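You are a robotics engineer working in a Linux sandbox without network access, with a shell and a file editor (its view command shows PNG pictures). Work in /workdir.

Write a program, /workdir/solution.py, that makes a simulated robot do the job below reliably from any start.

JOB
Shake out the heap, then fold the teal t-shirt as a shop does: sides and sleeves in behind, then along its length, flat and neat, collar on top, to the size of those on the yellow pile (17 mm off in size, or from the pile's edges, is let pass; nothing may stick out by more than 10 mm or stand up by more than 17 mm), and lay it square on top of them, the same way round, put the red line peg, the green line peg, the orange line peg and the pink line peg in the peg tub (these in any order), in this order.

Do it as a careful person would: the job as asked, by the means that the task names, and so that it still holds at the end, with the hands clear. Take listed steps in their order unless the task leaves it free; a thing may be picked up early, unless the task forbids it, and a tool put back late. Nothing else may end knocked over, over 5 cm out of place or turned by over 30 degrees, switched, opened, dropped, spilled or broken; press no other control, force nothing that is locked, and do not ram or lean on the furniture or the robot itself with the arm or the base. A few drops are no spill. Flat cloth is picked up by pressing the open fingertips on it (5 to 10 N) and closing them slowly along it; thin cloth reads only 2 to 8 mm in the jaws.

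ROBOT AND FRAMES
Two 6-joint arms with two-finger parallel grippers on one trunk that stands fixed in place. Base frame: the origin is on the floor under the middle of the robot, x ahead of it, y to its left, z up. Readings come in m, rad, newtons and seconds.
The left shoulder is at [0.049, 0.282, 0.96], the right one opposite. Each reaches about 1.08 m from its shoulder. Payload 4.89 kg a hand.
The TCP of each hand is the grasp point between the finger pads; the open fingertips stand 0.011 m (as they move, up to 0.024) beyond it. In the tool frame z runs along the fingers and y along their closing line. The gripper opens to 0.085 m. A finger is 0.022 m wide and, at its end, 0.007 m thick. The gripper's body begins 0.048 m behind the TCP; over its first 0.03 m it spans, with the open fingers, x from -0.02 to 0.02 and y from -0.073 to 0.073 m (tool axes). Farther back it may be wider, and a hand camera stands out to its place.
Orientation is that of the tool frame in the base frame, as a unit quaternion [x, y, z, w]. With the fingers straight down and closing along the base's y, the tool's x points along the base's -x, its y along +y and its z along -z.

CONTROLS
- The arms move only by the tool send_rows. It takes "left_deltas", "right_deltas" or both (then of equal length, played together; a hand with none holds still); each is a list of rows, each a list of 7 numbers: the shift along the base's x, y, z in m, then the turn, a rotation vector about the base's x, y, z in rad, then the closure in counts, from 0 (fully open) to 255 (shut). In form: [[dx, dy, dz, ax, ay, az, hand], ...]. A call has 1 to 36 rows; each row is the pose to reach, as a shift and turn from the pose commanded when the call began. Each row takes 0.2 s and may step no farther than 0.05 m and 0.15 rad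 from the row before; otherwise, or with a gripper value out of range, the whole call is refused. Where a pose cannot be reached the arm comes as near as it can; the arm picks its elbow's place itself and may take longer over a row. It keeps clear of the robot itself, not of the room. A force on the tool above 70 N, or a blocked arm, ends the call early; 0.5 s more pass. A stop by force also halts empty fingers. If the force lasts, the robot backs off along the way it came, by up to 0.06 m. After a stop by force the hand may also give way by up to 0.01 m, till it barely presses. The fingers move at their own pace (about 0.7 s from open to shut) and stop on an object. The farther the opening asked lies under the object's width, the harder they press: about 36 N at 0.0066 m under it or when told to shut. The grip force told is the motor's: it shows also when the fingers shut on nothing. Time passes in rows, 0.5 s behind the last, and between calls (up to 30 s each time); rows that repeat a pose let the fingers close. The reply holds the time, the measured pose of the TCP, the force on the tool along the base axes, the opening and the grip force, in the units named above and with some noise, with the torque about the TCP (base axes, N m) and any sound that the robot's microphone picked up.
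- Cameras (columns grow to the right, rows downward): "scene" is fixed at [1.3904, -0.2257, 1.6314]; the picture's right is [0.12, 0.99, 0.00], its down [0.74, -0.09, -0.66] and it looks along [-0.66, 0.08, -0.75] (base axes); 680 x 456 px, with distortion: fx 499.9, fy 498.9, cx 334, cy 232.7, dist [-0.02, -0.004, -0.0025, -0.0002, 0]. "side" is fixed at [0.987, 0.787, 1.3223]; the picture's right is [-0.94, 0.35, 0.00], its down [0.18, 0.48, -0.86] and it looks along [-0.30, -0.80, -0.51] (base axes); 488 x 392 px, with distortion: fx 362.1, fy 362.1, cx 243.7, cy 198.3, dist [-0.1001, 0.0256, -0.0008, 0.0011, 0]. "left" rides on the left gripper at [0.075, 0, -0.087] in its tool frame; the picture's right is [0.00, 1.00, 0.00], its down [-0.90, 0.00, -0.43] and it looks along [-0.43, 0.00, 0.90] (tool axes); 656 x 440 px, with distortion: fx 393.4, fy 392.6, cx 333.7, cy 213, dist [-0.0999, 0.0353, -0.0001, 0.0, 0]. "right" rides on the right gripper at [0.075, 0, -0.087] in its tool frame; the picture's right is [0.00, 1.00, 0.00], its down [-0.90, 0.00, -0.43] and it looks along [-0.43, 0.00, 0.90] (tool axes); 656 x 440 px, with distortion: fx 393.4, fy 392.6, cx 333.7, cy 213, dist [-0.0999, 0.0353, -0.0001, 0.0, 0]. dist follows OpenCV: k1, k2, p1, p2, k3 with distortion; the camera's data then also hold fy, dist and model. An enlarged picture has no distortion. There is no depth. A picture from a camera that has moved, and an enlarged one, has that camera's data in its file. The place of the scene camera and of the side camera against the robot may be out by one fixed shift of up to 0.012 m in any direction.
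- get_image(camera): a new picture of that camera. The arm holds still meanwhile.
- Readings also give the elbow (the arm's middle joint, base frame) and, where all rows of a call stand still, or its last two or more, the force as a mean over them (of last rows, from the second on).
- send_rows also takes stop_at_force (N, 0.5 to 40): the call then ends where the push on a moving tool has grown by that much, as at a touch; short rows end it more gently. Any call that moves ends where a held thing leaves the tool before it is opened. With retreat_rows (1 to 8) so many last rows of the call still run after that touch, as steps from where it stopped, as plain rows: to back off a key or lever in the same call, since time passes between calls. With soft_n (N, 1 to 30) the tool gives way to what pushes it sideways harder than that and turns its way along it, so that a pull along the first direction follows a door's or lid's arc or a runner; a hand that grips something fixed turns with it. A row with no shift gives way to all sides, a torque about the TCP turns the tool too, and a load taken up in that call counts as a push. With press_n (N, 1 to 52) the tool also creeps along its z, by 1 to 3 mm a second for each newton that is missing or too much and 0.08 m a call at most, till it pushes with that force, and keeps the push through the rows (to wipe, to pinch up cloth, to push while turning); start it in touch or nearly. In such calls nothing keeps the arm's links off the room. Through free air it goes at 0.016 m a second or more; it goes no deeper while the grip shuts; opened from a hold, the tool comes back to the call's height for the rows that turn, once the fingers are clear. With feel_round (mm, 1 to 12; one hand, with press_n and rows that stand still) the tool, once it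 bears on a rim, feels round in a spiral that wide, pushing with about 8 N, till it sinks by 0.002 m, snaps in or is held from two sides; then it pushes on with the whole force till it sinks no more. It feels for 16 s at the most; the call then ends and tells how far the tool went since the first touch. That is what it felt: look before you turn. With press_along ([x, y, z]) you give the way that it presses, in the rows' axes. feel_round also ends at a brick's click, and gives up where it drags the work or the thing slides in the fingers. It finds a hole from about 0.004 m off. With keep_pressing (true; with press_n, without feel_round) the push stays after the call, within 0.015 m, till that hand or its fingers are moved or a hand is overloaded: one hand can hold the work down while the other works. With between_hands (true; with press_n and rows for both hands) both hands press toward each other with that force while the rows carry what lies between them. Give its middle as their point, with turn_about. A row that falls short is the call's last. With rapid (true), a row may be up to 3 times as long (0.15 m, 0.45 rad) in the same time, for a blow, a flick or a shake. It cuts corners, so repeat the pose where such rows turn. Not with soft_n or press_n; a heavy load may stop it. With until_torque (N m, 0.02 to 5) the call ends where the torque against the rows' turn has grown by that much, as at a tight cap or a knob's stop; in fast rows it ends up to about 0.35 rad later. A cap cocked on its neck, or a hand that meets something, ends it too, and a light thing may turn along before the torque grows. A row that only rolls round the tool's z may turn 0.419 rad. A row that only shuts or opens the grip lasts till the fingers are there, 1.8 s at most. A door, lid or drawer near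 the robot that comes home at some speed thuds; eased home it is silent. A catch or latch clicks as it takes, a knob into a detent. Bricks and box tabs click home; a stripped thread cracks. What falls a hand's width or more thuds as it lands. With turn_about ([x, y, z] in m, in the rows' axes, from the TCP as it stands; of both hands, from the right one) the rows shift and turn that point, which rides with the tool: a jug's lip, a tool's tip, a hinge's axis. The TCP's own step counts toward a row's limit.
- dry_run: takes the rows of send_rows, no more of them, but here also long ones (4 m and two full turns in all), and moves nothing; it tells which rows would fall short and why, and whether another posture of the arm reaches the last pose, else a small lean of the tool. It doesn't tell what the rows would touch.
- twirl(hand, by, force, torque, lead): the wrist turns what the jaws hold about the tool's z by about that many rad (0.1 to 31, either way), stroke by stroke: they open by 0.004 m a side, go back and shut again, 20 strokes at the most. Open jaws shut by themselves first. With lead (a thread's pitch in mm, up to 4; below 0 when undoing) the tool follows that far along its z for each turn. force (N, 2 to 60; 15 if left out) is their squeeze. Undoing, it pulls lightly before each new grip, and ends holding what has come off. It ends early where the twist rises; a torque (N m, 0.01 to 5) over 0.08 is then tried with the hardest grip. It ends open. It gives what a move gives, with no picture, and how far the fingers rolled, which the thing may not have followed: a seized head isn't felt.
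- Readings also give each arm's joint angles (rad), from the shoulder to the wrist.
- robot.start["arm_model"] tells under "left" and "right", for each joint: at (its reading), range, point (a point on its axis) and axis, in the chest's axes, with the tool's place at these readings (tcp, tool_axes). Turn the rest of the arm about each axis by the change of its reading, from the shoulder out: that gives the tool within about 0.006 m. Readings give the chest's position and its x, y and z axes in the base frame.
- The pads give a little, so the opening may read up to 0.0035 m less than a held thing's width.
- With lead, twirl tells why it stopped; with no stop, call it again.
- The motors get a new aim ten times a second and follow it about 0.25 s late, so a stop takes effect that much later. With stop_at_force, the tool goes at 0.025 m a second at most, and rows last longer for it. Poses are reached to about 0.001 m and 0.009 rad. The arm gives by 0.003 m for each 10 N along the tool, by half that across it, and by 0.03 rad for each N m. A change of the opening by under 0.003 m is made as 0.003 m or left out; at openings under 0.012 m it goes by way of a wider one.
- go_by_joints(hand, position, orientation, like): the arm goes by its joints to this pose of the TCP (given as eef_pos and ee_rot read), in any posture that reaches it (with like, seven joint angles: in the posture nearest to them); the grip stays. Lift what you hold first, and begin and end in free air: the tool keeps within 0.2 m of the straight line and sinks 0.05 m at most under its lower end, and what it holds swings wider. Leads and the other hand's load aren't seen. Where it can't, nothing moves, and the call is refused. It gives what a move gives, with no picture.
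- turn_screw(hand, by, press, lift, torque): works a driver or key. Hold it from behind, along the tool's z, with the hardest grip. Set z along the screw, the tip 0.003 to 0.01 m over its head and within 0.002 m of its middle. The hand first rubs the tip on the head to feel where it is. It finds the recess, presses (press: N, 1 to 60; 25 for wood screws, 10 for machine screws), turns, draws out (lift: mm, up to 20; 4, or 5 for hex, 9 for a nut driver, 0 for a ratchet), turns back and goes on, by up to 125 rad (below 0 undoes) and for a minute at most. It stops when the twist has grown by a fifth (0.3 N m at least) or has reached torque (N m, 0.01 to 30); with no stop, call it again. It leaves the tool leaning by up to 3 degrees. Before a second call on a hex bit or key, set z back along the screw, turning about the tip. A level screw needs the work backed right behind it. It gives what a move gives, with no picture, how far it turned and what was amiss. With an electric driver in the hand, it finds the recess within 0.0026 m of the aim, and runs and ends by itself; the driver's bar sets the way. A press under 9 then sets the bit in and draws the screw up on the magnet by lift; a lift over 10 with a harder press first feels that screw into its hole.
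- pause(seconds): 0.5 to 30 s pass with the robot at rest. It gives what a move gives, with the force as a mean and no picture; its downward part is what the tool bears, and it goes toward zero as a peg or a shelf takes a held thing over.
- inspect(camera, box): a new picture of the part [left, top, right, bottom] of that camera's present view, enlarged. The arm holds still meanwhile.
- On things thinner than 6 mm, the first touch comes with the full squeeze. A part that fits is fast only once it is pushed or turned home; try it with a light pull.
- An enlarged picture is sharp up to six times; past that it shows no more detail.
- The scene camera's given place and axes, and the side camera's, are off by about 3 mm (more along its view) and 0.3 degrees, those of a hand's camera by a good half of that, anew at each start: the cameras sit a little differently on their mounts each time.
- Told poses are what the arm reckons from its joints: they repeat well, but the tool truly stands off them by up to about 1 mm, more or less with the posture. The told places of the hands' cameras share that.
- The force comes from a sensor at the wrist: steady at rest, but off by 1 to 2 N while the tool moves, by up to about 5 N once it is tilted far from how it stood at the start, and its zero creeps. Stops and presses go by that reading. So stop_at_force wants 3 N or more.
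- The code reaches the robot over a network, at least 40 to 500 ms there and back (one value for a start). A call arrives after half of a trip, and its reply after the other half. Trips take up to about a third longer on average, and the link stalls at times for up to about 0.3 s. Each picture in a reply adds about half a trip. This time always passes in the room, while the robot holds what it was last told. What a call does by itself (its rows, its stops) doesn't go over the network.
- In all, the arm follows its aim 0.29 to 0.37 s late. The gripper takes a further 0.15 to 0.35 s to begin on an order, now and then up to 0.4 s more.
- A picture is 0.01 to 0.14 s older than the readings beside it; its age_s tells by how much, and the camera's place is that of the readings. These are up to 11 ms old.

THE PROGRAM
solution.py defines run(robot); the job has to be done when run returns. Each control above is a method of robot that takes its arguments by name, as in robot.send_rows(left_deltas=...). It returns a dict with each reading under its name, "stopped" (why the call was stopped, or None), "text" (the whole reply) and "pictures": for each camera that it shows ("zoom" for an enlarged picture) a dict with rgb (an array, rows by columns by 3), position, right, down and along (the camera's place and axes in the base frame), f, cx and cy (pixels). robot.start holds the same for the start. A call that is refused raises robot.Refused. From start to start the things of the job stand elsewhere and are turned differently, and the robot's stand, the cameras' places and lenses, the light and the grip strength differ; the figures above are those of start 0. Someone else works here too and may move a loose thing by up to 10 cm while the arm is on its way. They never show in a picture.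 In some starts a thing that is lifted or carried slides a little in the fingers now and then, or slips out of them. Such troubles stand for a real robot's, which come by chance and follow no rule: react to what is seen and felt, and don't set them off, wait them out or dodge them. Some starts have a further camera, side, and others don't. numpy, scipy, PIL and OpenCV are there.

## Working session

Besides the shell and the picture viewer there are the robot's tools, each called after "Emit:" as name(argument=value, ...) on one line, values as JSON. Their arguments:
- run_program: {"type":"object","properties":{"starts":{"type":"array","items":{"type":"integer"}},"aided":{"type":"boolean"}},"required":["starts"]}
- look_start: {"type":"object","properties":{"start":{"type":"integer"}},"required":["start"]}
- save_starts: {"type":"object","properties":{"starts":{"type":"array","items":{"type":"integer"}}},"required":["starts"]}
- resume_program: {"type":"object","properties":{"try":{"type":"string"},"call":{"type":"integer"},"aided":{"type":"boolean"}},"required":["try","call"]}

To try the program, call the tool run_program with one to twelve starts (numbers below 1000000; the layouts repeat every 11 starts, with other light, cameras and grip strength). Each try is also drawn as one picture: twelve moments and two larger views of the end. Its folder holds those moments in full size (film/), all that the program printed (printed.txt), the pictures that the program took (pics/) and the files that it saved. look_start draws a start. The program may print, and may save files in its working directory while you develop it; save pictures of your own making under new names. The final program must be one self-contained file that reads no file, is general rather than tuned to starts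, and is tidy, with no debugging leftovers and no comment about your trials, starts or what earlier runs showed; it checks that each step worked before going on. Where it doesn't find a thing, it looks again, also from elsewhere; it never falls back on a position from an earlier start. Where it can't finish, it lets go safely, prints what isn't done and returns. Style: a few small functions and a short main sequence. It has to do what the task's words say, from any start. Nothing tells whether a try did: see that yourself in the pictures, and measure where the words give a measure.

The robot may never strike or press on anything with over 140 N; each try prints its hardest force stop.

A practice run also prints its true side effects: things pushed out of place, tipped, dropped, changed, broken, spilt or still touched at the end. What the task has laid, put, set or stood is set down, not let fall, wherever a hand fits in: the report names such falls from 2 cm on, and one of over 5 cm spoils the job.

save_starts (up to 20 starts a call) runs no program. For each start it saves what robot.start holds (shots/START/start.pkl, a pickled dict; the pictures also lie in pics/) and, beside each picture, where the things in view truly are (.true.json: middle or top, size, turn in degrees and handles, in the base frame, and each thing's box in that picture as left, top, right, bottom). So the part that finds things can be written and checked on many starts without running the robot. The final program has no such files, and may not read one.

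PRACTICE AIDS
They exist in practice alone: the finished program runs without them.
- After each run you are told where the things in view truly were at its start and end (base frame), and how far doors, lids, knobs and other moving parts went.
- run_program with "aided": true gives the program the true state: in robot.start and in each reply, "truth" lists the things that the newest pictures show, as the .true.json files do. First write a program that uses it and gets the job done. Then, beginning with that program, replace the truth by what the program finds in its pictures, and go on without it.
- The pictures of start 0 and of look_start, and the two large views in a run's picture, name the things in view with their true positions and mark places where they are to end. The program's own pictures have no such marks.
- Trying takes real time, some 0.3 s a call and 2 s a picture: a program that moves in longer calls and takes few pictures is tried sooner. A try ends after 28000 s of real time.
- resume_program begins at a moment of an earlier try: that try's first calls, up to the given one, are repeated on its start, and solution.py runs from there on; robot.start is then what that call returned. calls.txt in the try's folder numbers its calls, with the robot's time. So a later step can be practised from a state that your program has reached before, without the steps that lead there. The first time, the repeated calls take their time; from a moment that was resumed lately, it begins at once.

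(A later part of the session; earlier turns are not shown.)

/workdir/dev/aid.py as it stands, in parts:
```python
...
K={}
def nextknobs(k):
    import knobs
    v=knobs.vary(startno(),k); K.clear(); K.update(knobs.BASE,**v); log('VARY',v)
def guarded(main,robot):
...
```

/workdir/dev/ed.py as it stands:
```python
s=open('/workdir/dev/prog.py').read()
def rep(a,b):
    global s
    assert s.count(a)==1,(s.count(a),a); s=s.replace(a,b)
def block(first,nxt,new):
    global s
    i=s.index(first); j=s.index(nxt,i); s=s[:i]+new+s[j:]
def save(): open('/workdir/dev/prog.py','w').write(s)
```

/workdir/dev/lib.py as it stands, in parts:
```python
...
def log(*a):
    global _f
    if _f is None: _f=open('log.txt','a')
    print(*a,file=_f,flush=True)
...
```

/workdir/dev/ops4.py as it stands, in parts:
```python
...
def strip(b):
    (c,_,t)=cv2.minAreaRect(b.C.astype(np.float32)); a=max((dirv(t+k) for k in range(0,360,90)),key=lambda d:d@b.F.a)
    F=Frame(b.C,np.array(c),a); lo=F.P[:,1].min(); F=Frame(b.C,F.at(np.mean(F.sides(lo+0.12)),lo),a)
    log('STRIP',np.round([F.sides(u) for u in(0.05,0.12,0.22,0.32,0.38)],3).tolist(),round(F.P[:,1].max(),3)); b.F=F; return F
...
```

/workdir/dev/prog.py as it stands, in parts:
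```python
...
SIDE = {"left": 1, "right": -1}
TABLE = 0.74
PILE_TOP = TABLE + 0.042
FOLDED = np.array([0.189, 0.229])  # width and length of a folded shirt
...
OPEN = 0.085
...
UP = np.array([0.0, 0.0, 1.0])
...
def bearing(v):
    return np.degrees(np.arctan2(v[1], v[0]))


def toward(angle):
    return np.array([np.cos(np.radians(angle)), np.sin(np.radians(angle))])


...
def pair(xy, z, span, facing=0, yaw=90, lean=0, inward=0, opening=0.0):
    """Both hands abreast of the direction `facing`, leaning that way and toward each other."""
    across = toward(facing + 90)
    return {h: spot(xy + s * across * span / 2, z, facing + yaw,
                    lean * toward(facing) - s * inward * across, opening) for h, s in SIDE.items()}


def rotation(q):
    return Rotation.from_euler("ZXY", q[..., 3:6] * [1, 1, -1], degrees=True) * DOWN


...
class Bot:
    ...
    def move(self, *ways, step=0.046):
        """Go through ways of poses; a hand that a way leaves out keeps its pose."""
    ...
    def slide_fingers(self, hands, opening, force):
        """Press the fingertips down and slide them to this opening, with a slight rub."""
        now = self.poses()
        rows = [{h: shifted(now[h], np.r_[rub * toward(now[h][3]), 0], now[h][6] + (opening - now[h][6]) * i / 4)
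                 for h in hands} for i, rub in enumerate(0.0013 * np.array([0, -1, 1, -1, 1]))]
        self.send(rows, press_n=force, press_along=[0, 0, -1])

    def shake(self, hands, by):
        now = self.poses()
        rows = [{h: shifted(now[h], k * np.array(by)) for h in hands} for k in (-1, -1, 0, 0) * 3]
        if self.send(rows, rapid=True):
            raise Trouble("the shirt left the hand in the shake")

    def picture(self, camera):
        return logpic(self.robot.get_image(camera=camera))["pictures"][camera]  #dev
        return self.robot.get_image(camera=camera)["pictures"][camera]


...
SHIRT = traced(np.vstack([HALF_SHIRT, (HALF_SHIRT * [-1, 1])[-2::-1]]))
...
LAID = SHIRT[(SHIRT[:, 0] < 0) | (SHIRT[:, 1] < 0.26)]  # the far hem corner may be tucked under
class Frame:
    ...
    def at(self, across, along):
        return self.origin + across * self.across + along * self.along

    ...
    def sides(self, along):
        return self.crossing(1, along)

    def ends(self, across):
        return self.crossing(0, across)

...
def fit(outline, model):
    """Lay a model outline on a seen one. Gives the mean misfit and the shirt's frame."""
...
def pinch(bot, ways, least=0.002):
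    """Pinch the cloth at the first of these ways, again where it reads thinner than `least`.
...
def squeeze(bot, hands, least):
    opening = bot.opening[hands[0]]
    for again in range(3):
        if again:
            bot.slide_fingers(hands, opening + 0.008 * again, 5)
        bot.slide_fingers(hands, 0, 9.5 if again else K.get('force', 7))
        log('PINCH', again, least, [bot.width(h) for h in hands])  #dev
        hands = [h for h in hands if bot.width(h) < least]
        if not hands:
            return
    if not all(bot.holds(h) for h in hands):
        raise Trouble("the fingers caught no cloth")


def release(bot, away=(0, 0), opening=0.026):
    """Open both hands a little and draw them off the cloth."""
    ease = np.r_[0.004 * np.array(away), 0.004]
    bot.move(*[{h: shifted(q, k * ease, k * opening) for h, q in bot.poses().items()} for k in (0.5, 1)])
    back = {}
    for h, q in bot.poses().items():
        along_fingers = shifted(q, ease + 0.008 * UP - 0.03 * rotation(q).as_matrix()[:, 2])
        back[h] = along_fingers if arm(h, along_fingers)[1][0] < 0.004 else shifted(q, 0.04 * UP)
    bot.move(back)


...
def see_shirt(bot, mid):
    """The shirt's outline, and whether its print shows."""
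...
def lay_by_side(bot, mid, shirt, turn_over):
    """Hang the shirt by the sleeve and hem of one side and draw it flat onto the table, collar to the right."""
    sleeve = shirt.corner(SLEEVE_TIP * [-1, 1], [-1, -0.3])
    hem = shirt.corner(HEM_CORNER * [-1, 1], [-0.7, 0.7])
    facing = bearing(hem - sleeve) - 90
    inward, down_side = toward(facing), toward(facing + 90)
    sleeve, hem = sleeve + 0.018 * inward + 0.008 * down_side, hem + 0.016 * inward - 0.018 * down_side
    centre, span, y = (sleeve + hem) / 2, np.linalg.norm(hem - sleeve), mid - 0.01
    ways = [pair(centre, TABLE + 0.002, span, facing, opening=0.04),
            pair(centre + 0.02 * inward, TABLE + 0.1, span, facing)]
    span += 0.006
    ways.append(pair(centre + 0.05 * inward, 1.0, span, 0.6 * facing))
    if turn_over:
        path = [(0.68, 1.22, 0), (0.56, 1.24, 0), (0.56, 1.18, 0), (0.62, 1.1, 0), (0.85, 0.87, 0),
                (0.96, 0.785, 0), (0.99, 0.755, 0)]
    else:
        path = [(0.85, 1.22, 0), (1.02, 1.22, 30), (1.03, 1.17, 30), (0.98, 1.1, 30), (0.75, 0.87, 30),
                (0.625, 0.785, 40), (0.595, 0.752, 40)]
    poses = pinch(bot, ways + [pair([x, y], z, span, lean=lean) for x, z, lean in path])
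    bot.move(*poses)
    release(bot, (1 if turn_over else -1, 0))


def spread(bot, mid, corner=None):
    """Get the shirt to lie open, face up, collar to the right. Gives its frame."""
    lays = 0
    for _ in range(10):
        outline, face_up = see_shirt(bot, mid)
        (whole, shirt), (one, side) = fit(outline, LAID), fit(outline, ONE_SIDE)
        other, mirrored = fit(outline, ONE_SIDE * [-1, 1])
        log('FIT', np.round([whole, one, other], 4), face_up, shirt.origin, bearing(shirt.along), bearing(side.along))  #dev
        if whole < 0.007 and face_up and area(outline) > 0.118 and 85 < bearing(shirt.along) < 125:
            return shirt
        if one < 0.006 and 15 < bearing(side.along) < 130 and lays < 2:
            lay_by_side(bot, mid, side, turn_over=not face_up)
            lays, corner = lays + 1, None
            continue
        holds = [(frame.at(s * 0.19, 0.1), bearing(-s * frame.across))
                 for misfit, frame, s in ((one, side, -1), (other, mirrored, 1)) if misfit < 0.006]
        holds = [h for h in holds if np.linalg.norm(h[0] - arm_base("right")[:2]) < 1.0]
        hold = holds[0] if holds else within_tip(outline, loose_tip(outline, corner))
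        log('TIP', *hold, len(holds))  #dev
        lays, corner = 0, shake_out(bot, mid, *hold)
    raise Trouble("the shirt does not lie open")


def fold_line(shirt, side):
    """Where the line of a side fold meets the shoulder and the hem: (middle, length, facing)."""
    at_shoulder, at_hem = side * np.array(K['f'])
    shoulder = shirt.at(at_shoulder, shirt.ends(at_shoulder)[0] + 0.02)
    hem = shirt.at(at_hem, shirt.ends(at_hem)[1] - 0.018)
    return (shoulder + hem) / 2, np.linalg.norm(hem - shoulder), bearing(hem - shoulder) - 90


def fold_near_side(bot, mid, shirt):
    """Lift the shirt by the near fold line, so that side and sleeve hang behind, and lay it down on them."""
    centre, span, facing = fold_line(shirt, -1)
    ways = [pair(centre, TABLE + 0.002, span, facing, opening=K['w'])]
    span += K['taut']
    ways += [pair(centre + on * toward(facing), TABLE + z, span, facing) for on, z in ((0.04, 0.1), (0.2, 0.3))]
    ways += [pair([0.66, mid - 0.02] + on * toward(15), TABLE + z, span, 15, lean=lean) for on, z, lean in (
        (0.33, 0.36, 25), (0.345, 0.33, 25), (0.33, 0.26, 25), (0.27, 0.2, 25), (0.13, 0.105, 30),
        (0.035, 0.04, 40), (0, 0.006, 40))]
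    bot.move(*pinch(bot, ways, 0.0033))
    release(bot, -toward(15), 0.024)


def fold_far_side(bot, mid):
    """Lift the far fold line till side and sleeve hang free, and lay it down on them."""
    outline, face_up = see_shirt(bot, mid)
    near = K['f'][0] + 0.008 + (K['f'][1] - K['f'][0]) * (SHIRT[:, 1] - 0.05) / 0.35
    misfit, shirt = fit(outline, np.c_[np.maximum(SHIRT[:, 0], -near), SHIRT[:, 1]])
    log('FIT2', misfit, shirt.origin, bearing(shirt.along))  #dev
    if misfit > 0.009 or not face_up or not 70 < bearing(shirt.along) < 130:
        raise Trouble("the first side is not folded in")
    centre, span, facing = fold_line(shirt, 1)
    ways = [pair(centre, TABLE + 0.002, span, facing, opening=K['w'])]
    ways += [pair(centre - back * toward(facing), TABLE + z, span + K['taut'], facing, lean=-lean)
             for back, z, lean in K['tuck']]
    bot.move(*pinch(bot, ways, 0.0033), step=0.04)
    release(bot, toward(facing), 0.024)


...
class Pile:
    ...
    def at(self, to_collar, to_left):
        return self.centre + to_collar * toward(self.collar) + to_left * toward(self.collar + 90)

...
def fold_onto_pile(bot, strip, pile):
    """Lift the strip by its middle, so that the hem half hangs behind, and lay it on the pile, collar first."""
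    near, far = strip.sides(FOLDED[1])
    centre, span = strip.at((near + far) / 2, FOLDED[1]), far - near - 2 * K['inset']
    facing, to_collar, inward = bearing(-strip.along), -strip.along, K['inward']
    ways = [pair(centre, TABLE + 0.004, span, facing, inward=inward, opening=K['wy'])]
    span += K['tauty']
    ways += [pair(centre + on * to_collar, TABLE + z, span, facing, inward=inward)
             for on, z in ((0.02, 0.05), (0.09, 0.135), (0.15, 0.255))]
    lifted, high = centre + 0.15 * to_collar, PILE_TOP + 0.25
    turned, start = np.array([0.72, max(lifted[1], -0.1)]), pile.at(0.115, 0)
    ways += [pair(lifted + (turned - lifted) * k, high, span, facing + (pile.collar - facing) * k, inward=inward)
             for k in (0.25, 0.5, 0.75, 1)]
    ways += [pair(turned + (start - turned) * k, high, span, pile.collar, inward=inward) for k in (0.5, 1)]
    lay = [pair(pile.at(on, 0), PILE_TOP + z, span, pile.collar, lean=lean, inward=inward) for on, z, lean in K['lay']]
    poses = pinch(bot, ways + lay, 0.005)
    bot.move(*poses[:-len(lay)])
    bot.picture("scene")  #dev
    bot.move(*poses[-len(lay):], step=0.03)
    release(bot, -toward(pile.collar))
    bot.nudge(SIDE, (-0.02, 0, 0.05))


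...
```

```bash
cd /workdir; cp dev/prog.py dev/prog_017.py; cat > /tmp/t/e1.py <<'E'
exec(open('/workdir/dev/ed.py').read())
rep("""    sleeve, hem = sleeve + 0.018 * inward + 0.008 * down_side, hem + 0.016 * inward - 0.018 * down_side
""","""    sleeve, hem = sleeve + 0.018 * inward + 0.008 * down_side, hem + K['hem'][0] * inward - K['hem'][1] * down_side
""")
rep("""    poses = pinch(bot, ways + [pair([x, y], z, span, lean=lean) for x, z, lean in path])
    bot.move(*poses)
    release(bot, (1 if turn_over else -1, 0))
""","""    y -= (K['hem'][1] - 0.018) / 2
    poses = pinch(bot, ways + [pair([x, y], z, span, lean=lean) for x, z, lean in path])
    bot.move(*poses[:3])
    if K['shake']:
        bot.shake(SIDE, 0.03 * UP)
    bot.move(*poses[3:])
    release(bot, (1 if turn_over else -1, 0))


def lay_by_shoulders(bot, mid, shirt):
    \"\"\"Shake the shirt by its shoulders, so that the body hangs straight, and draw it flat onto the table.\"\"\"
    near, far = [shirt.at(at, shirt.ends(at)[0] + 0.016) for at in (-0.11, 0.11)]
    centre, span, facing = (near + far) / 2, np.linalg.norm(far - near), bearing(far - near) - 90
    ways = [pair(centre, TABLE + 0.002, span, facing, opening=0.04)]
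    span += 0.004
    ways += [pair(centre - on * toward(facing), TABLE + z, span, facing) for on, z in ((0.04, 0.1), (0.2, 0.3))]
    ways += [pair([0.8, mid - 0.145] + on * toward(108), TABLE + z, span, -72) for on, z in (
        (0.3, 0.45), (0.39, 0.42), (0.39, 0.36), (0.35, 0.29), (0.15, 0.12), (0.035, 0.035), (0, 0.006))]
    poses = pinch(bot, ways)
    bot.move(*poses[:3])
    bot.shake(SIDE, 0.04 * UP)
    bot.picture("scene")  #dev
    bot.move(*poses[3:])
    release(bot, -toward(108))
    outline, face_up = see_shirt(bot, mid)
    misfit, shirt = fit(outline, LAID)
    log('FIT', np.round([misfit, 0, 0], 4), face_up, shirt.origin, bearing(shirt.along), 0)  #dev
    return shirt
""")
rep("""            return shirt
        if one < 0.006""","""            return lay_by_shoulders(bot, mid, shirt) if K['shoulders'] else shirt
        if one < 0.006""")
block("def fold_line(shirt, side):","def fold_near_side",'''def fold_line(shirt, at_shoulder, at_hem):
    """Where the line of a side fold meets the shoulder and the hem: (middle, length, facing)."""
    shoulder = shirt.at(at_shoulder, shirt.ends(at_shoulder)[0] + 0.02)
    hem = shirt.at(at_hem, shirt.ends(at_hem)[1] - 0.018)
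    return (shoulder + hem) / 2, np.linalg.norm(hem - shoulder), bearing(hem - shoulder) - 90


''')
rep("fold_line(shirt, -1)","fold_line(shirt, -K['f'][0], -K['f'][1])")
rep("""    bot.move(*pinch(bot, ways, 0.0033))
    release(bot, -toward(15), 0.024)""","""    poses = pinch(bot, ways, 0.0033)
    bot.move(*poses[:3])
    if K['shake']:
        bot.shake(SIDE, 0.025 * UP)
    bot.move(*poses[3:])
    release(bot, -toward(15), 0.024)""")
rep("""    near = K['f'][0] + 0.008 + (K['f'][1] - K['f'][0]) * (SHIRT[:, 1] - 0.05) / 0.35
    misfit, shirt = fit(outline, np.c_[np.maximum(SHIRT[:, 0], -near), SHIRT[:, 1]])""",
"""    misfit, shirt = fit(outline, np.c_[np.maximum(SHIRT[:, 0], -np.mean(K['f'])), SHIRT[:, 1]])""")
rep("fold_line(shirt, 1)","fold_line(shirt, shirt.sides(0.08)[0] + K['W'][0], shirt.sides(0.36)[0] + K['W'][1])")
rep("bot.slide_fingers(hands, opening + 0.008 * again, 5)","bot.slide_fingers(hands, min(OPEN, opening + 0.008 * again), 5)")
rep("def release(bot, away=(0, 0), opening=0.026):","def release(bot, away=(0, 0), opening=0.026, depth=0.03):")
rep("- 0.03 * rotation(q).as_matrix()[:, 2])","- depth * rotation(q).as_matrix()[:, 2])")
rep("""    near, far = strip.sides(FOLDED[1])
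    centre, span = strip.at((near + far) / 2, FOLDED[1]), far - near - 2 * K['inset']""","""    near, far = strip.sides(FOLDED[1])
    centre, span = strip.at((near + far) / 2, K['al']), far - near - 2 * K['inset']
    d = (K['wy'] - 0.056) / 2""")
rep("""    lay = [pair(pile.at(on, 0), PILE_TOP + z, span, pile.collar, lean=lean, inward=inward) for on, z, lean in K['lay']]""",
"""    lay = [pair(pile.at(on + d * k, 0), PILE_TOP + z - d * (1 - k), span, pile.collar, lean=lean, inward=inward)
           for (on, z, lean), k in zip(K['lay'], (0, 0, 0.5, 1, 1))]""")
rep("release(bot, -toward(pile.collar))","release(bot, -toward(pile.collar), 0.028, 0.03 + 1.5 * d)")
save()
E
python3 /tmp/t/e1.py; cat > dev/knobs.py <<'E'
TUCKS=dict(
 line=[(0.02,0.04,0),(0.085,0.11,0),(0.165,0.175,0),(0.16,0.148,10),(0.13,0.118,20),(0.08,0.075,30),(0.03,0.034,40),(0.0,0.006,40)],
 low=[(0.02,0.04,0),(0.085,0.11,0),(0.165,0.172,0),(0.195,0.168,0),(0.19,0.14,10),(0.15,0.1,20),(0.09,0.062,30),(0.035,0.03,40),(0,0.006,40)],
 back=[(0.02,0.04,0),(0.085,0.11,0),(0.165,0.172,0),(0.225,0.16,0),(0.215,0.135,10),(0.16,0.115,20),(0.09,0.085,30),(0.035,0.04,40),(0,0.006,40)])
BASE=dict(f=(0.082,0.084),W=(0.16,0.162),w=0.046,taut=0.012,tuck=TUCKS['line'],inset=0.045,wy=0.056,al=0.229,tauty=0.008,inward=33,tries=1,again=0,pegs=0,shake=0,shoulders=0,hem=(0.016,0.018),
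 lay=((0.115,0.215,20),(0.1,0.195,25),(0.005,0.125,35),(-0.066,0.05,45),(-0.089,0.015,45)))
def vary(n,k):
    i=(n-716)%24
    v=[dict(hem=(0.016,0.018)),dict(hem=(0.011,0.04)),dict(hem=(0.011,0.065)),dict(shoulders=1)][i%4]
    t=list(TUCKS)[i%3]; wy,al=[(0.056,0.229),(0.07,0.227),(0.083,0.224)][(i//3+i//12)%3]
    return dict(v,t=t,wy=wy,al=al,shake=(i//4+i//12)%2 if i%4 else 1)
E
python3 - <<'E'
import re
s=open('/workdir/dev/aid.py').read()
s=s.replace("K.update(knobs.BASE,**v); log","K.update(knobs.BASE,**v); K['tuck']=knobs.TUCKS[K.get('t','line')]; log")
open('/workdir/dev/aid.py','w').write(s)
E
cd /tmp/t; rm -f log.txt; for n in 719 723 727 731 735 739; do SCRIPT=diag,flat,flat,half,strip,packet python3 /workdir/dev/sim.py $n; done; python3 /workdir/dev/sim.py 716 717 718 720 721 722;  grep -vE '^(\[t=|PLAN|pic|PINCH|PEG|ROOM|PILE|ROPE|TIP|FIT|STRIP|VIEWS)' log.txt | cut -c1-150
```

```text
===== 719
VARY {'shoulders': 1, 't': 'line', 'wy': 0.07, 'al': 0.227, 'shake': 0}
END [189. 228.] right far left near [-0. -0. -0. -1.]
=====T 191 3 [] (array([ 0.7 , -0.21]), 4.0)
===== 723
VARY {'shoulders': 1, 't': 'low', 'wy': 0.083, 'al': 0.224, 'shake': 1}
UNREACH 0.037
UNREACH move 0.037
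UNREACH move 0.022
END [189. 228.] right far left near [-0. -1. -0. -0.]
=====T 198 4 [] (array([ 0.702, -0.345]), 4.0)
===== 727
VARY {'shoulders': 1, 't': 'back', 'wy': 0.056, 'al': 0.229, 'shake': 0}
END [189. 228.] right far left near [-0. -1.  0.  0.]
=====T 211 4 [] (array([ 0.746, -0.199]), 3.0)
===== 731
VARY {'shoulders': 1, 't': 'line', 'wy': 0.056, 'al': 0.229, 'shake': 0}
UNREACH 0.004
UNREACH 0.002
END [188. 227.] right far left near [-0. -1. -0. -1.]
=====T 211 4 [] (array([ 0.699, -0.179]), -6.0)
===== 735
VARY {'shoulders': 1, 't': 'low', 'wy': 0.07, 'al': 0.227, 'shake': 1}
END [188. 227.] right far left near [-0. -2. -1. -1.]
=====T 215 4 [] (array([ 0.717, -0.303]), 25.0)
===== 739
VARY {'shoulders': 1, 't': 'back', 'wy': 0.083, 'al': 0.224, 'shake': 0}
END [188. 227.] right far left near [-0. -1. -0. -1.]
=====T 211 4 [] (array([ 0.72 , -0.287]), -12.0)
===== 716
VARY {'hem': (0.016, 0.018), 't': 'line', 'wy': 0.056, 'al': 0.229, 'shake': 1}
END [189. 228.] right far left near [-0. -1.  0.  0.]
=====T 192 3 ['diag', 'flat', 'half', 'strip', 'packet'] (array([ 0.746, -0.199]), 3.0)
===== 717
VARY {'hem': (0.011, 0.04), 't': 'low', 'wy': 0.056, 'al': 0.229, 'shake': 0}
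END [188. 227.] right far left near [-0. -1. -0. -1.]
=====T 187 3 ['diag', 'flat', 'half', 'strip', 'packet'] (array([ 0.72 , -0.287]), -12.0)
===== 718
VARY {'hem': (0.011, 0.065), 't': 'back', 'wy': 0.056, 'al': 0.229, 'shake': 0}
END [188. 228.] right far left near [-0. -1. -0.  0.]
=====T 186 3 ['diag', 'flat', 'half', 'strip', 'packet'] (array([ 0.726, -0.279]), -13.0)
===== 720
VARY {'hem': (0.016, 0.018), 't': 'low', 'wy': 0.07, 'al': 0.227, 'shake': 1}
UNREACH 0.004
UNREACH 0.002
END [188. 227.] right far left near [-0. -1. -0. -1.]
=====T 193 3 ['diag', 'flat', 'half', 'strip', 'packet'] (array([ 0.699, -0.179]), -6.0)
===== 721
VARY {'hem': (0.011, 0.04), 't': 'back', 'wy': 0.07, 'al': 0.227, 'shake': 1}
END [189. 227.] right far left near [-0. -1. -0. -1.]
=====T 154 3 ['diag', 'flat', 'half', 'strip', 'packet'] (array([ 0.706, -0.416]), 8.0)
===== 722
VARY {'hem': (0.011, 0.065), 't': 'line', 'wy': 0.083, 'al': 0.224, 'shake': 1}
END [189. 228.] right far left near [-0. -1. -0. -0.]
UNREACH move 0.011
=====T 173 4 ['diag', 'flat', 'half', 'strip', 'packet'] (array([ 0.72, -0.38]), 6.0)
```

```bash
cd /workdir; sed -i 's/    i=(n-716)%24/    i=({723:724,724:723}.get(n,n)-716)%24/' dev/knobs.py; cd /tmp/t; rm log.txt; SCRIPT=diag,flat,flat,half,strip,packet python3 /workdir/dev/sim.py 724; python3 /workdir/dev/sim.py 723 725 726 728 729 730 732 733 734 736 737 738; grep -E '^(=====|UNR|CLO|Tra|TRO)' log.txt | grep -v '=T' | tr '\n' ' '; cd /workdir; cp dev/prog.py solution.py
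```

```text
===== 724 ===== 723 ===== 725 ===== 726 ===== 728 ===== 729 ===== 730 ===== 732 ===== 733 UNREACH move 0.011 ===== 734 ===== 736 ===== 737 ===== 738 
```

Emit:
run_program(starts=[716,717,718,719,720,721,722,723,724,725,726,727], aided=true)

```text
start 716: the program ran to its end; ended at 223 s after 105 calls; force stops 0; side effects: none; picture: runs/018_start716/film.png
truly, at the start (base frame, m): teal t-shirt middle [1.018, -0.317, 0.772], its own corners (two of the hem, then the upper outer ends) [[1.038, -0.394, 0.741], [1.016, -0.324, 0.741], [1.105, -0.249, 0.741], [0.954, -0.386, 0.741]], the middle of its top edge [1.024, -0.23, 0.745], 20% lying open; red line peg middle [0.79, 0.49, 0.756], turned -10.0 degrees; tub top [0.905, 0.45, 0.752], turned -90.0 degrees; green line peg middle [0.744, 0.275, 0.748], turned 145.0 degrees; orange line peg middle [0.727, 0.538, 0.754], turned 42.0 degrees; pink line peg middle [0.728, 0.41, 0.756], turned -15.0 degrees; folded yellow t-shirt middle [0.746, -0.199, 0.771], turned -87.0 degrees; cream laundry board middle [0.83, 0.45, 0.744], turned -90.0 degrees; folded yellow t-shirt middle [0.752, -0.204, 0.75], turned -89.0 degrees; peg tub middle [0.905, 0.45, 0.77], turned -90.0 degrees
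truly, at the end (base frame, m): teal t-shirt middle [0.736, -0.196, 0.795], its own corners (two of the hem, then the upper outer ends) [[0.822, -0.158, 0.787], [0.839, -0.272, 0.784], [0.784, -0.165, 0.793], [0.789, -0.207, 0.798]], the middle of its top edge [0.847, -0.182, 0.783], 29% lying open; red line peg middle [0.79, 0.49, 0.756], turned -10.0 degrees; tub top [0.905, 0.45, 0.752], turned -90.0 degrees; green line peg middle [0.598, 0.465, 0.748], turned 91.0 degrees; orange line peg middle [0.727, 0.538, 0.754], turned 42.0 degrees; pink line peg middle [0.728, 0.41, 0.756], turned -15.0 degrees; folded yellow t-shirt middle [0.746, -0.199, 0.771], turned -87.0 degrees; folded yellow t-shirt middle [0.752, -0.204, 0.75], turned -89.0 degrees

start 717: the program ran to its end; ended at 228 s after 119 calls; force stops 0; side effects: none; picture: runs/018_start717/film.png
truly, at the start (base frame, m): teal t-shirt middle [1.022, -0.39, 0.772], its own corners (two of the hem, then the upper outer ends) [[1.033, -0.468, 0.741], [1.019, -0.397, 0.741], [1.117, -0.333, 0.741], [0.95, -0.45, 0.741]], the middle of its top edge [1.039, -0.304, 0.745], 20% lying open; red line peg middle [0.822, 0.401, 0.756], turned 86.0 degrees; tub top [0.937, 0.379, 0.752], turned -92.0 degrees; green line peg middle [0.758, 0.207, 0.748], turned 7.0 degrees; orange line peg middle [0.647, 0.364, 0.748], turned 156.0 degrees; pink line peg middle [0.759, 0.345, 0.756], turned -17.0 degrees; folded yellow t-shirt middle [0.72, -0.287, 0.771], turned -102.0 degrees; folded yellow t-shirt middle [0.724, -0.293, 0.75], turned -105.0 degrees; cream laundry board middle [0.862, 0.381, 0.744], turned -92.0 degrees
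truly, at the end (base frame, m): teal t-shirt middle [0.7, -0.299, 0.801], its own corners (two of the hem, then the upper outer ends) [[0.766, -0.283, 0.784], [0.773, -0.367, 0.787], [0.771, -0.261, 0.788], [0.723, -0.344, 0.819]], the middle of its top edge [0.81, -0.339, 0.783], 25% lying open; red line peg middle [0.822, 0.401, 0.756], turned 86.0 degrees; tub top [0.937, 0.379, 0.752], turned -92.0 degrees; green line peg middle [0.595, 0.513, 0.748], turned 93.0 degrees; orange line peg middle [0.647, 0.364, 0.748], turned 156.0 degrees; pink line peg middle [0.749, 0.511, 0.748], turned -88.0 degrees; folded yellow t-shirt middle [0.72, -0.287, 0.771], turned -102.0 degrees; folded yellow t-shirt middle [0.724, -0.293, 0.75], turned -105.0 degrees

start 718: the program ran to its end; ended at 204 s after 112 calls; force stops 0; side effects: none; picture: runs/018_start718/film.png
truly, at the start (base frame, m): teal t-shirt middle [0.959, -0.361, 0.772], its own corners (two of the hem, then the upper outer ends) [[0.984, -0.437, 0.741], [0.957, -0.369, 0.741], [1.042, -0.289, 0.741], [0.899, -0.434, 0.741]], the middle of its top edge [0.96, -0.275, 0.745], 20% lying open; red line peg middle [0.793, 0.418, 0.756], turned -10.0 degrees; tub top [0.908, 0.378, 0.752], turned -90.0 degrees; green line peg middle [0.798, 0.191, 0.748], turned 156.0 degrees; orange line peg middle [0.734, 0.474, 0.753], turned 23.0 degrees; pink line peg middle [0.722, 0.289, 0.754], turned -2.0 degrees; folded yellow t-shirt middle [0.726, -0.279, 0.771], turned -103.0 degrees; folded yellow t-shirt middle [0.731, -0.286, 0.75], turned -106.0 degrees; cream laundry board middle [0.833, 0.378, 0.744], turned -90.0 degrees; peg tub middle [0.908, 0.378, 0.77], turned -90.0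 degrees
truly, at the end (base frame, m): teal t-shirt middle [0.715, -0.28, 0.795], its own corners (two of the hem, then the upper outer ends) [[0.815, -0.261, 0.789], [0.769, -0.407, 0.756], [0.746, -0.293, 0.794], [0.762, -0.31, 0.796]], the middle of its top edge [0.824, -0.295, 0.783], 30% lying open; red line peg middle [0.793, 0.418, 0.756], turned -10.0 degrees; tub top [0.917, 0.381, 0.752], turned -86.0 degrees; green line peg middle [0.597, 0.4, 0.748], turned 93.0 degrees; orange line peg middle [0.734, 0.474, 0.753], turned 23.0 degrees; pink line peg middle [0.598, 0.518, 0.748], turned -93.0 degrees; folded yellow t-shirt middle [0.726, -0.279, 0.771], turned -103.0 degrees; folded yellow t-shirt middle [0.731, -0.286, 0.75], turned -106.0 degrees

start 719: the program ran to its end; ended at 253 s after 109 calls; force stops 0; side effects: none; picture: runs/018_start719/film.png
truly, at the start (base frame, m): teal t-shirt middle [0.982, -0.281, 0.772], its own corners (two of the hem, then the upper outer ends) [[1.006, -0.357, 0.741], [0.98, -0.289, 0.741], [1.065, -0.209, 0.741], [0.921, -0.354, 0.741]], the middle of its top edge [0.983, -0.195, 0.745], 20% lying open; red line peg middle [0.779, 0.445, 0.756], turned -127.0 degrees; tub top [0.853, 0.556, 0.75], turned 173.0 degrees; green line peg middle [0.795, 0.302, 0.748], turned 169.0 degrees; orange line peg middle [0.676, 0.499, 0.753], turned 161.0 degrees; pink line peg middle [0.698, 0.407, 0.756], turned 13.0 degrees; folded yellow t-shirt middle [0.7, -0.21, 0.771], turned -86.0 degrees; folded yellow t-shirt middle [0.707, -0.215, 0.75], turned -89.0 degrees; cream laundry board middle [0.83, 0.45, 0.744], turned -90.0 degrees; peg tub middle [0.853, 0.558, 0.768], turned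 173.0 degrees
truly, at the end (base frame, m): teal t-shirt middle [0.693, -0.206, 0.797], its own corners (two of the hem, then the upper outer ends) [[0.776, -0.131, 0.786], [0.791, -0.242, 0.787], [0.726, -0.176, 0.787], [0.75, -0.238, 0.8]], the middle of its top edge [0.805, -0.204, 0.783], 27% lying open; red line peg middle [0.779, 0.445, 0.756], turned -127.0 degrees; tub top [0.853, 0.556, 0.75], turned 173.0 degrees; green line peg middle [0.597, 0.575, 0.748], turned 93.0 degrees; orange line peg middle [0.676, 0.499, 0.753], turned 161.0 degrees; pink line peg middle [0.698, 0.407, 0.756], turned 13.0 degrees; folded yellow t-shirt middle [0.7, -0.21, 0.771], turned -86.0 degrees; folded yellow t-shirt middle [0.706, -0.215, 0.75], turned -89.0 degrees

start 720: the program ran to its end; ended at 230 s after 116 calls; force stops 0; side effects: none; picture: runs/018_start720/film.png
truly, at the start (base frame, m): teal t-shirt middle [0.988, -0.285, 0.772], its own corners (two of the hem, then the upper outer ends) [[0.991, -0.364, 0.741], [0.984, -0.292, 0.741], [1.087, -0.237, 0.741], [0.91, -0.339, 0.741]], the middle of its top edge [1.011, -0.201, 0.745], 21% lying open; red line peg middle [0.743, 0.583, 0.748], turned 4.0 degrees; tub top [0.862, 0.557, 0.75], turned -92.0 degrees; green line peg middle [0.79, 0.41, 0.756], turned 10.0 degrees; orange line peg middle [0.693, 0.575, 0.748], turned -176.0 degrees; pink line peg middle [0.707, 0.431, 0.756], turned -145.0 degrees; cream laundry board middle [0.83, 0.45, 0.744], turned -90.0 degrees; folded yellow t-shirt middle [0.699, -0.179, 0.771], turned -96.0 degrees; peg tub middle [0.862, 0.559, 0.768], turned -92.0 degrees; folded yellow t-shirt middle [0.704, -0.186, 0.75], turned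 -99.0 degrees
truly, at the end (base frame, m): teal t-shirt middle [0.685, -0.185, 0.803], its own corners (two of the hem, then the upper outer ends) [[0.734, -0.183, 0.786], [0.754, -0.242, 0.797], [0.733, -0.151, 0.793], [0.72, -0.251, 0.817]], the middle of its top edge [0.793, -0.198, 0.783], 24% lying open; red line peg middle [0.743, 0.583, 0.748], turned 4.0 degrees; tub top [0.863, 0.558, 0.75], turned -91.0 degrees; green line peg middle [0.6, 0.494, 0.748], turned 91.0 degrees; orange line peg middle [0.693, 0.575, 0.748], turned -176.0 degrees; pink line peg middle [0.605, 0.61, 0.748], turned -89.0 degrees; folded yellow t-shirt middle [0.698, -0.179, 0.771], turned -96.0 degrees; folded yellow t-shirt middle [0.704, -0.186, 0.75], turned -99.0 degrees

start 721: the program ran to its end; ended at 159 s after 85 calls; force stops 0; side effects: none; picture: runs/018_start721/film.png
truly, at the start (base frame, m): teal t-shirt middle [0.965, -0.367, 0.772], its own corners (two of the hem, then the upper outer ends) [[0.995, -0.441, 0.741], [0.964, -0.375, 0.741], [1.043, -0.289, 0.741], [0.91, -0.444, 0.741]], the middle of its top edge [0.96, -0.281, 0.745], 20% lying open; red line peg middle [0.857, 0.489, 0.748], turned 74.0 degrees; tub top [0.905, 0.35, 0.752], turned -90.0 degrees; green line peg middle [0.807, 0.325, 0.756], turned 175.0 degrees; orange line peg middle [0.743, 0.479, 0.748], turned 9.0 degrees; pink line peg middle [0.707, 0.3, 0.756], turned 1.0 degrees; cream laundry board middle [0.83, 0.35, 0.744], turned -90.0 degrees; peg tub middle [0.905, 0.35, 0.77], turned -90.0 degrees
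truly, at the end (base frame, m): teal t-shirt middle [0.698, -0.418, 0.796], its own corners (two of the hem, then the upper outer ends) [[0.779, -0.389, 0.787], [0.798, -0.483, 0.798], [0.753, -0.402, 0.801], [0.752, -0.454, 0.798]], the middle of its top edge [0.808, -0.395, 0.79], 28% lying open; red line peg middle [0.857, 0.489, 0.748], turned 74.0 degrees; tub top [0.905, 0.35, 0.752], turned -90.0 degrees; green line peg middle [0.807, 0.325, 0.756], turned 175.0 degrees; orange line peg middle [0.743, 0.479, 0.748], turned 9.0 degrees; pink line peg middle [0.707, 0.3, 0.756], turned 1.0 degrees; folded yellow t-shirt middle [0.706, -0.416, 0.771], turned -82.0 degrees; folded yellow t-shirt middle [0.713, -0.421, 0.75], turned -85.0 degrees

start 722: the program ran to its end; ended at 194 s after 101 calls; force stops 0; side effects: none; picture: runs/018_start722/film.png
truly, at the start (base frame, m): teal t-shirt middle [1.012, -0.407, 0.772], its own corners (two of the hem, then the upper outer ends) [[1.028, -0.485, 0.741], [1.01, -0.415, 0.741], [1.103, -0.344, 0.741], [0.944, -0.473, 0.741]], the middle of its top edge [1.023, -0.321, 0.745], 21% lying open; red line peg middle [0.814, 0.381, 0.756], turned -156.0 degrees; tub top [0.93, 0.379, 0.752], turned -91.0 degrees; green line peg middle [0.763, 0.222, 0.748], turned -127.0 degrees; orange line peg middle [0.643, 0.384, 0.748], turned -91.0 degrees; pink line peg middle [0.753, 0.342, 0.756], turned -16.0 degrees; cream laundry board middle [0.855, 0.38, 0.744], turned -91.0 degrees; folded yellow t-shirt middle [0.72, -0.38, 0.771], turned -84.0 degrees; peg tub middle [0.93, 0.379, 0.77], turned -91.0 degrees; folded yellow t-shirt middle [0.726, -0.384, 0.75], turned -86.0 degrees
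truly, at the end (base frame, m): teal t-shirt middle [0.71, -0.38, 0.798], its own corners (two of the hem, then the upper outer ends) [[0.784, -0.363, 0.783], [0.792, -0.412, 0.784], [0.745, -0.326, 0.796], [0.758, -0.425, 0.816]], the middle of its top edge [0.817, -0.367, 0.783], 24% lying open; red line peg middle [0.814, 0.381, 0.756], turned -156.0 degrees; tub top [0.93, 0.379, 0.752], turned -91.0 degrees; green line peg middle [0.737, 0.448, 0.756], turned -89.0 degrees; orange line peg middle [0.643, 0.384, 0.748], turned -91.0 degrees; pink line peg middle [0.753, 0.342, 0.756], turned -16.0 degrees; folded yellow t-shirt middle [0.72, -0.38, 0.771], turned -84.0 degrees; folded yellow t-shirt middle [0.726, -0.384, 0.75], turned -86.0 degrees

start 723: the program ran to its end; ended at 207 s after 101 calls; force stops 0; side effects: none; picture: runs/018_start723/film.png
truly, at the start (base frame, m): teal t-shirt middle [0.993, -0.476, 0.772], its own corners (two of the hem, then the upper outer ends) [[0.992, -0.556, 0.741], [0.989, -0.483, 0.741], [1.095, -0.434, 0.741], [0.912, -0.526, 0.741]], the middle of its top edge [1.021, -0.394, 0.745], 20% lying open; red line peg middle [0.746, 0.395, 0.753], turned 61.0 degrees; tub top [0.905, 0.3, 0.752], turned -90.0 degrees; green line peg middle [0.765, 0.127, 0.748], turned -71.0 degrees; orange line peg middle [0.652, 0.326, 0.748], turned -8.0 degrees; pink line peg middle [0.717, 0.278, 0.756], turned -116.0 degrees; folded yellow t-shirt middle [0.702, -0.345, 0.771], turned -86.0 degrees; folded yellow t-shirt middle [0.709, -0.35, 0.75], turned -88.0 degrees
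truly, at the end (base frame, m): teal t-shirt middle [0.687, -0.334, 0.799], its own corners (two of the hem, then the upper outer ends) [[0.767, -0.302, 0.783], [0.767, -0.358, 0.783], [0.727, -0.313, 0.801], [0.742, -0.334, 0.807]], the middle of its top edge [0.81, -0.315, 0.783], 27% lying open; red line peg middle [0.746, 0.395, 0.753], turned 61.0 degrees; tub top [0.905, 0.3, 0.752], turned -90.0 degrees; green line peg middle [0.603, 0.431, 0.748], turned -87.0 degrees; orange line peg middle [0.652, 0.326, 0.748], turned -8.0 degrees; pink line peg middle [0.717, 0.278, 0.756], turned -116.0 degrees; folded yellow t-shirt middle [0.702, -0.345, 0.771], turned -86.0 degrees; folded yellow t-shirt middle [0.709, -0.35, 0.75], turned -88.0 degrees

start 724: the program ran to its end; ended at 224 s after 110 calls; force stops 0; side effects: none; picture: runs/018_start724/film.png
truly, at the start (base frame, m): teal t-shirt middle [0.951, -0.343, 0.772], its own corners (two of the hem, then the upper outer ends) [[0.97, -0.42, 0.741], [0.949, -0.35, 0.741], [1.04, -0.277, 0.741], [0.885, -0.41, 0.741]], the middle of its top edge [0.959, -0.256, 0.745], 21% lying open; red line peg middle [0.829, 0.361, 0.756], turned 171.0 degrees; tub top [0.93, 0.37, 0.752], turned -85.0 degrees; green line peg middle [0.773, 0.189, 0.748], turned -137.0 degrees; orange line peg middle [0.794, 0.439, 0.756], turned 175.0 degrees; pink line peg middle [0.717, 0.322, 0.756], turned -51.0 degrees; folded yellow t-shirt middle [0.717, -0.303, 0.771], turned -65.0 degrees; folded yellow t-shirt middle [0.725, -0.306, 0.75], turned -68.0 degrees
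truly, at the end (base frame, m): teal t-shirt middle [0.711, -0.305, 0.797], its own corners (two of the hem, then the upper outer ends) [[0.787, -0.236, 0.786], [0.804, -0.307, 0.804], [0.754, -0.259, 0.797], [0.762, -0.349, 0.813]], the middle of its top edge [0.799, -0.251, 0.783], 25% lying open; red line peg middle [0.829, 0.361, 0.756], turned 171.0 degrees; tub top [0.93, 0.37, 0.752], turned -85.0 degrees; green line peg middle [0.603, 0.504, 0.748], turned -91.0 degrees; orange line peg middle [0.794, 0.439, 0.756], turned 175.0 degrees; pink line peg middle [0.717, 0.322, 0.756], turned -51.0 degrees; folded yellow t-shirt middle [0.717, -0.304, 0.771], turned -65.0 degrees; folded yellow t-shirt middle [0.725, -0.306, 0.75], turned -68.0 degrees

start 725: the program ran to its end; ended at 231 s after 96 calls; force stops 0; side effects: none; picture: runs/018_start725/film.png
truly, at the start (base frame, m): teal t-shirt middle [0.968, -0.463, 0.772], its own corners (two of the hem, then the upper outer ends) [[0.984, -0.541, 0.741], [0.966, -0.471, 0.741], [1.059, -0.4, 0.741], [0.9, -0.529, 0.741]], the middle of its top edge [0.979, -0.377, 0.745], 21% lying open; red line peg middle [0.79, 0.29, 0.756], turned -10.0 degrees; tub top [0.905, 0.25, 0.752], turned -90.0 degrees; green line peg middle [0.804, 0.104, 0.748], turned 61.0 degrees; orange line peg middle [0.705, 0.343, 0.753], turned 54.0 degrees; pink line peg middle [0.687, 0.195, 0.756], turned -58.0 degrees; folded yellow t-shirt middle [0.691, -0.411, 0.771], turned -89.0 degrees; folded yellow t-shirt middle [0.697, -0.417, 0.75], turned -91.0 degrees; cream laundry board middle [0.83, 0.25, 0.744], turned -90.0 degrees
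truly, at the end (base frame, m): teal t-shirt middle [0.684, -0.419, 0.799], its own corners (two of the hem, then the upper outer ends) [[0.742, -0.407, 0.783], [0.775, -0.494, 0.79], [0.737, -0.39, 0.805], [0.736, -0.462, 0.815]], the middle of its top edge [0.779, -0.423, 0.784], 26% lying open; red line peg middle [0.79, 0.29, 0.756], turned -10.0 degrees; tub top [0.905, 0.25, 0.752], turned -90.0 degrees; green line peg middle [0.599, 0.272, 0.748], turned 94.0 degrees; orange line peg middle [0.705, 0.343, 0.753], turned 54.0 degrees; pink line peg middle [0.687, 0.195, 0.756], turned -58.0 degrees; folded yellow t-shirt middle [0.691, -0.411, 0.771], turned -89.0 degrees; folded yellow t-shirt middle [0.697, -0.417, 0.75], turned -91.0 degrees

start 726: the program ran to its end; ended at 208 s after 97 calls; force stops 0; side effects: none; picture: runs/018_start726/film.png
truly, at the start (base frame, m): teal t-shirt middle [0.958, -0.439, 0.772], its own corners (two of the hem, then the upper outer ends) [[0.941, -0.516, 0.741], [0.953, -0.444, 0.741], [1.066, -0.417, 0.741], [0.87, -0.471, 0.741]], the middle of its top edge [1.002, -0.364, 0.745], 21% lying open; red line peg middle [0.74, 0.374, 0.748], turned 36.0 degrees; tub top [0.905, 0.25, 0.752], turned -90.0 degrees; green line peg middle [0.788, 0.231, 0.756], turned -141.0 degrees; orange line peg middle [0.669, 0.309, 0.753], turned 90.0 degrees; pink line peg middle [0.728, 0.21, 0.756], turned -15.0 degrees; cream laundry board middle [0.83, 0.25, 0.744], turned -90.0 degrees; peg tub middle [0.905, 0.25, 0.77], turned -90.0 degrees
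truly, at the end (base frame, m): teal t-shirt middle [0.697, -0.504, 0.798], its own corners (two of the hem, then the upper outer ends) [[0.766, -0.51, 0.783], [0.782, -0.563, 0.783], [0.759, -0.472, 0.806], [0.725, -0.557, 0.81]], the middle of its top edge [0.798, -0.525, 0.784], 25% lying open; red line peg middle [0.74, 0.374, 0.748], turned 36.0 degrees; tub top [0.905, 0.25, 0.752], turned -90.0 degrees; green line peg middle [0.788, 0.231, 0.756], turned -141.0 degrees; orange line peg middle [0.669, 0.309, 0.753], turned 90.0 degrees; pink line peg middle [0.728, 0.21, 0.756], turned -15.0 degrees; folded yellow t-shirt middle [0.711, -0.504, 0.771], turned -98.0 degrees; folded yellow t-shirt middle [0.719, -0.502, 0.75], turned -99.0 degrees

start 727: the program ran to its end; ended at 233 s after 110 calls; force stops 0; side effects: none; picture: runs/018_start727/film.png
truly, at the start (base frame, m): teal t-shirt middle [1.018, -0.317, 0.772], its own corners (two of the hem, then the upper outer ends) [[1.038, -0.394, 0.741], [1.016, -0.324, 0.741], [1.105, -0.249, 0.741], [0.954, -0.386, 0.741]], the middle of its top edge [1.024, -0.23, 0.745], 20% lying open; red line peg middle [0.79, 0.49, 0.756], turned -10.0 degrees; tub top [0.905, 0.45, 0.752], turned -90.0 degrees; green line peg middle [0.744, 0.275, 0.748], turned 145.0 degrees; orange line peg middle [0.727, 0.538, 0.754], turned 42.0 degrees; pink line peg middle [0.728, 0.41, 0.756], turned -15.0 degrees; folded yellow t-shirt middle [0.746, -0.199, 0.771], turned -87.0 degrees; folded yellow t-shirt middle [0.752, -0.204, 0.75], turned -89.0 degrees; cream laundry board middle [0.83, 0.45, 0.744], turned -90.0 degrees
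truly, at the end (base frame, m): teal t-shirt middle [0.736, -0.195, 0.796], its own corners (two of the hem, then the upper outer ends) [[0.815, -0.15, 0.785], [0.835, -0.246, 0.789], [0.772, -0.17, 0.789], [0.797, -0.218, 0.799]], the middle of its top edge [0.84, -0.188, 0.784], 27% lying open; red line peg middle [0.79, 0.49, 0.756], turned -10.0 degrees; tub top [0.905, 0.45, 0.752], turned -90.0 degrees; green line peg middle [0.6, 0.466, 0.748], turned 92.0 degrees; orange line peg middle [0.727, 0.538, 0.754], turned 42.0 degrees; pink line peg middle [0.728, 0.41, 0.756], turned -15.0 degrees; folded yellow t-shirt middle [0.746, -0.199, 0.771], turned -87.0 degrees; folded yellow t-shirt middle [0.752, -0.204, 0.75], turned -89.0 degrees
```

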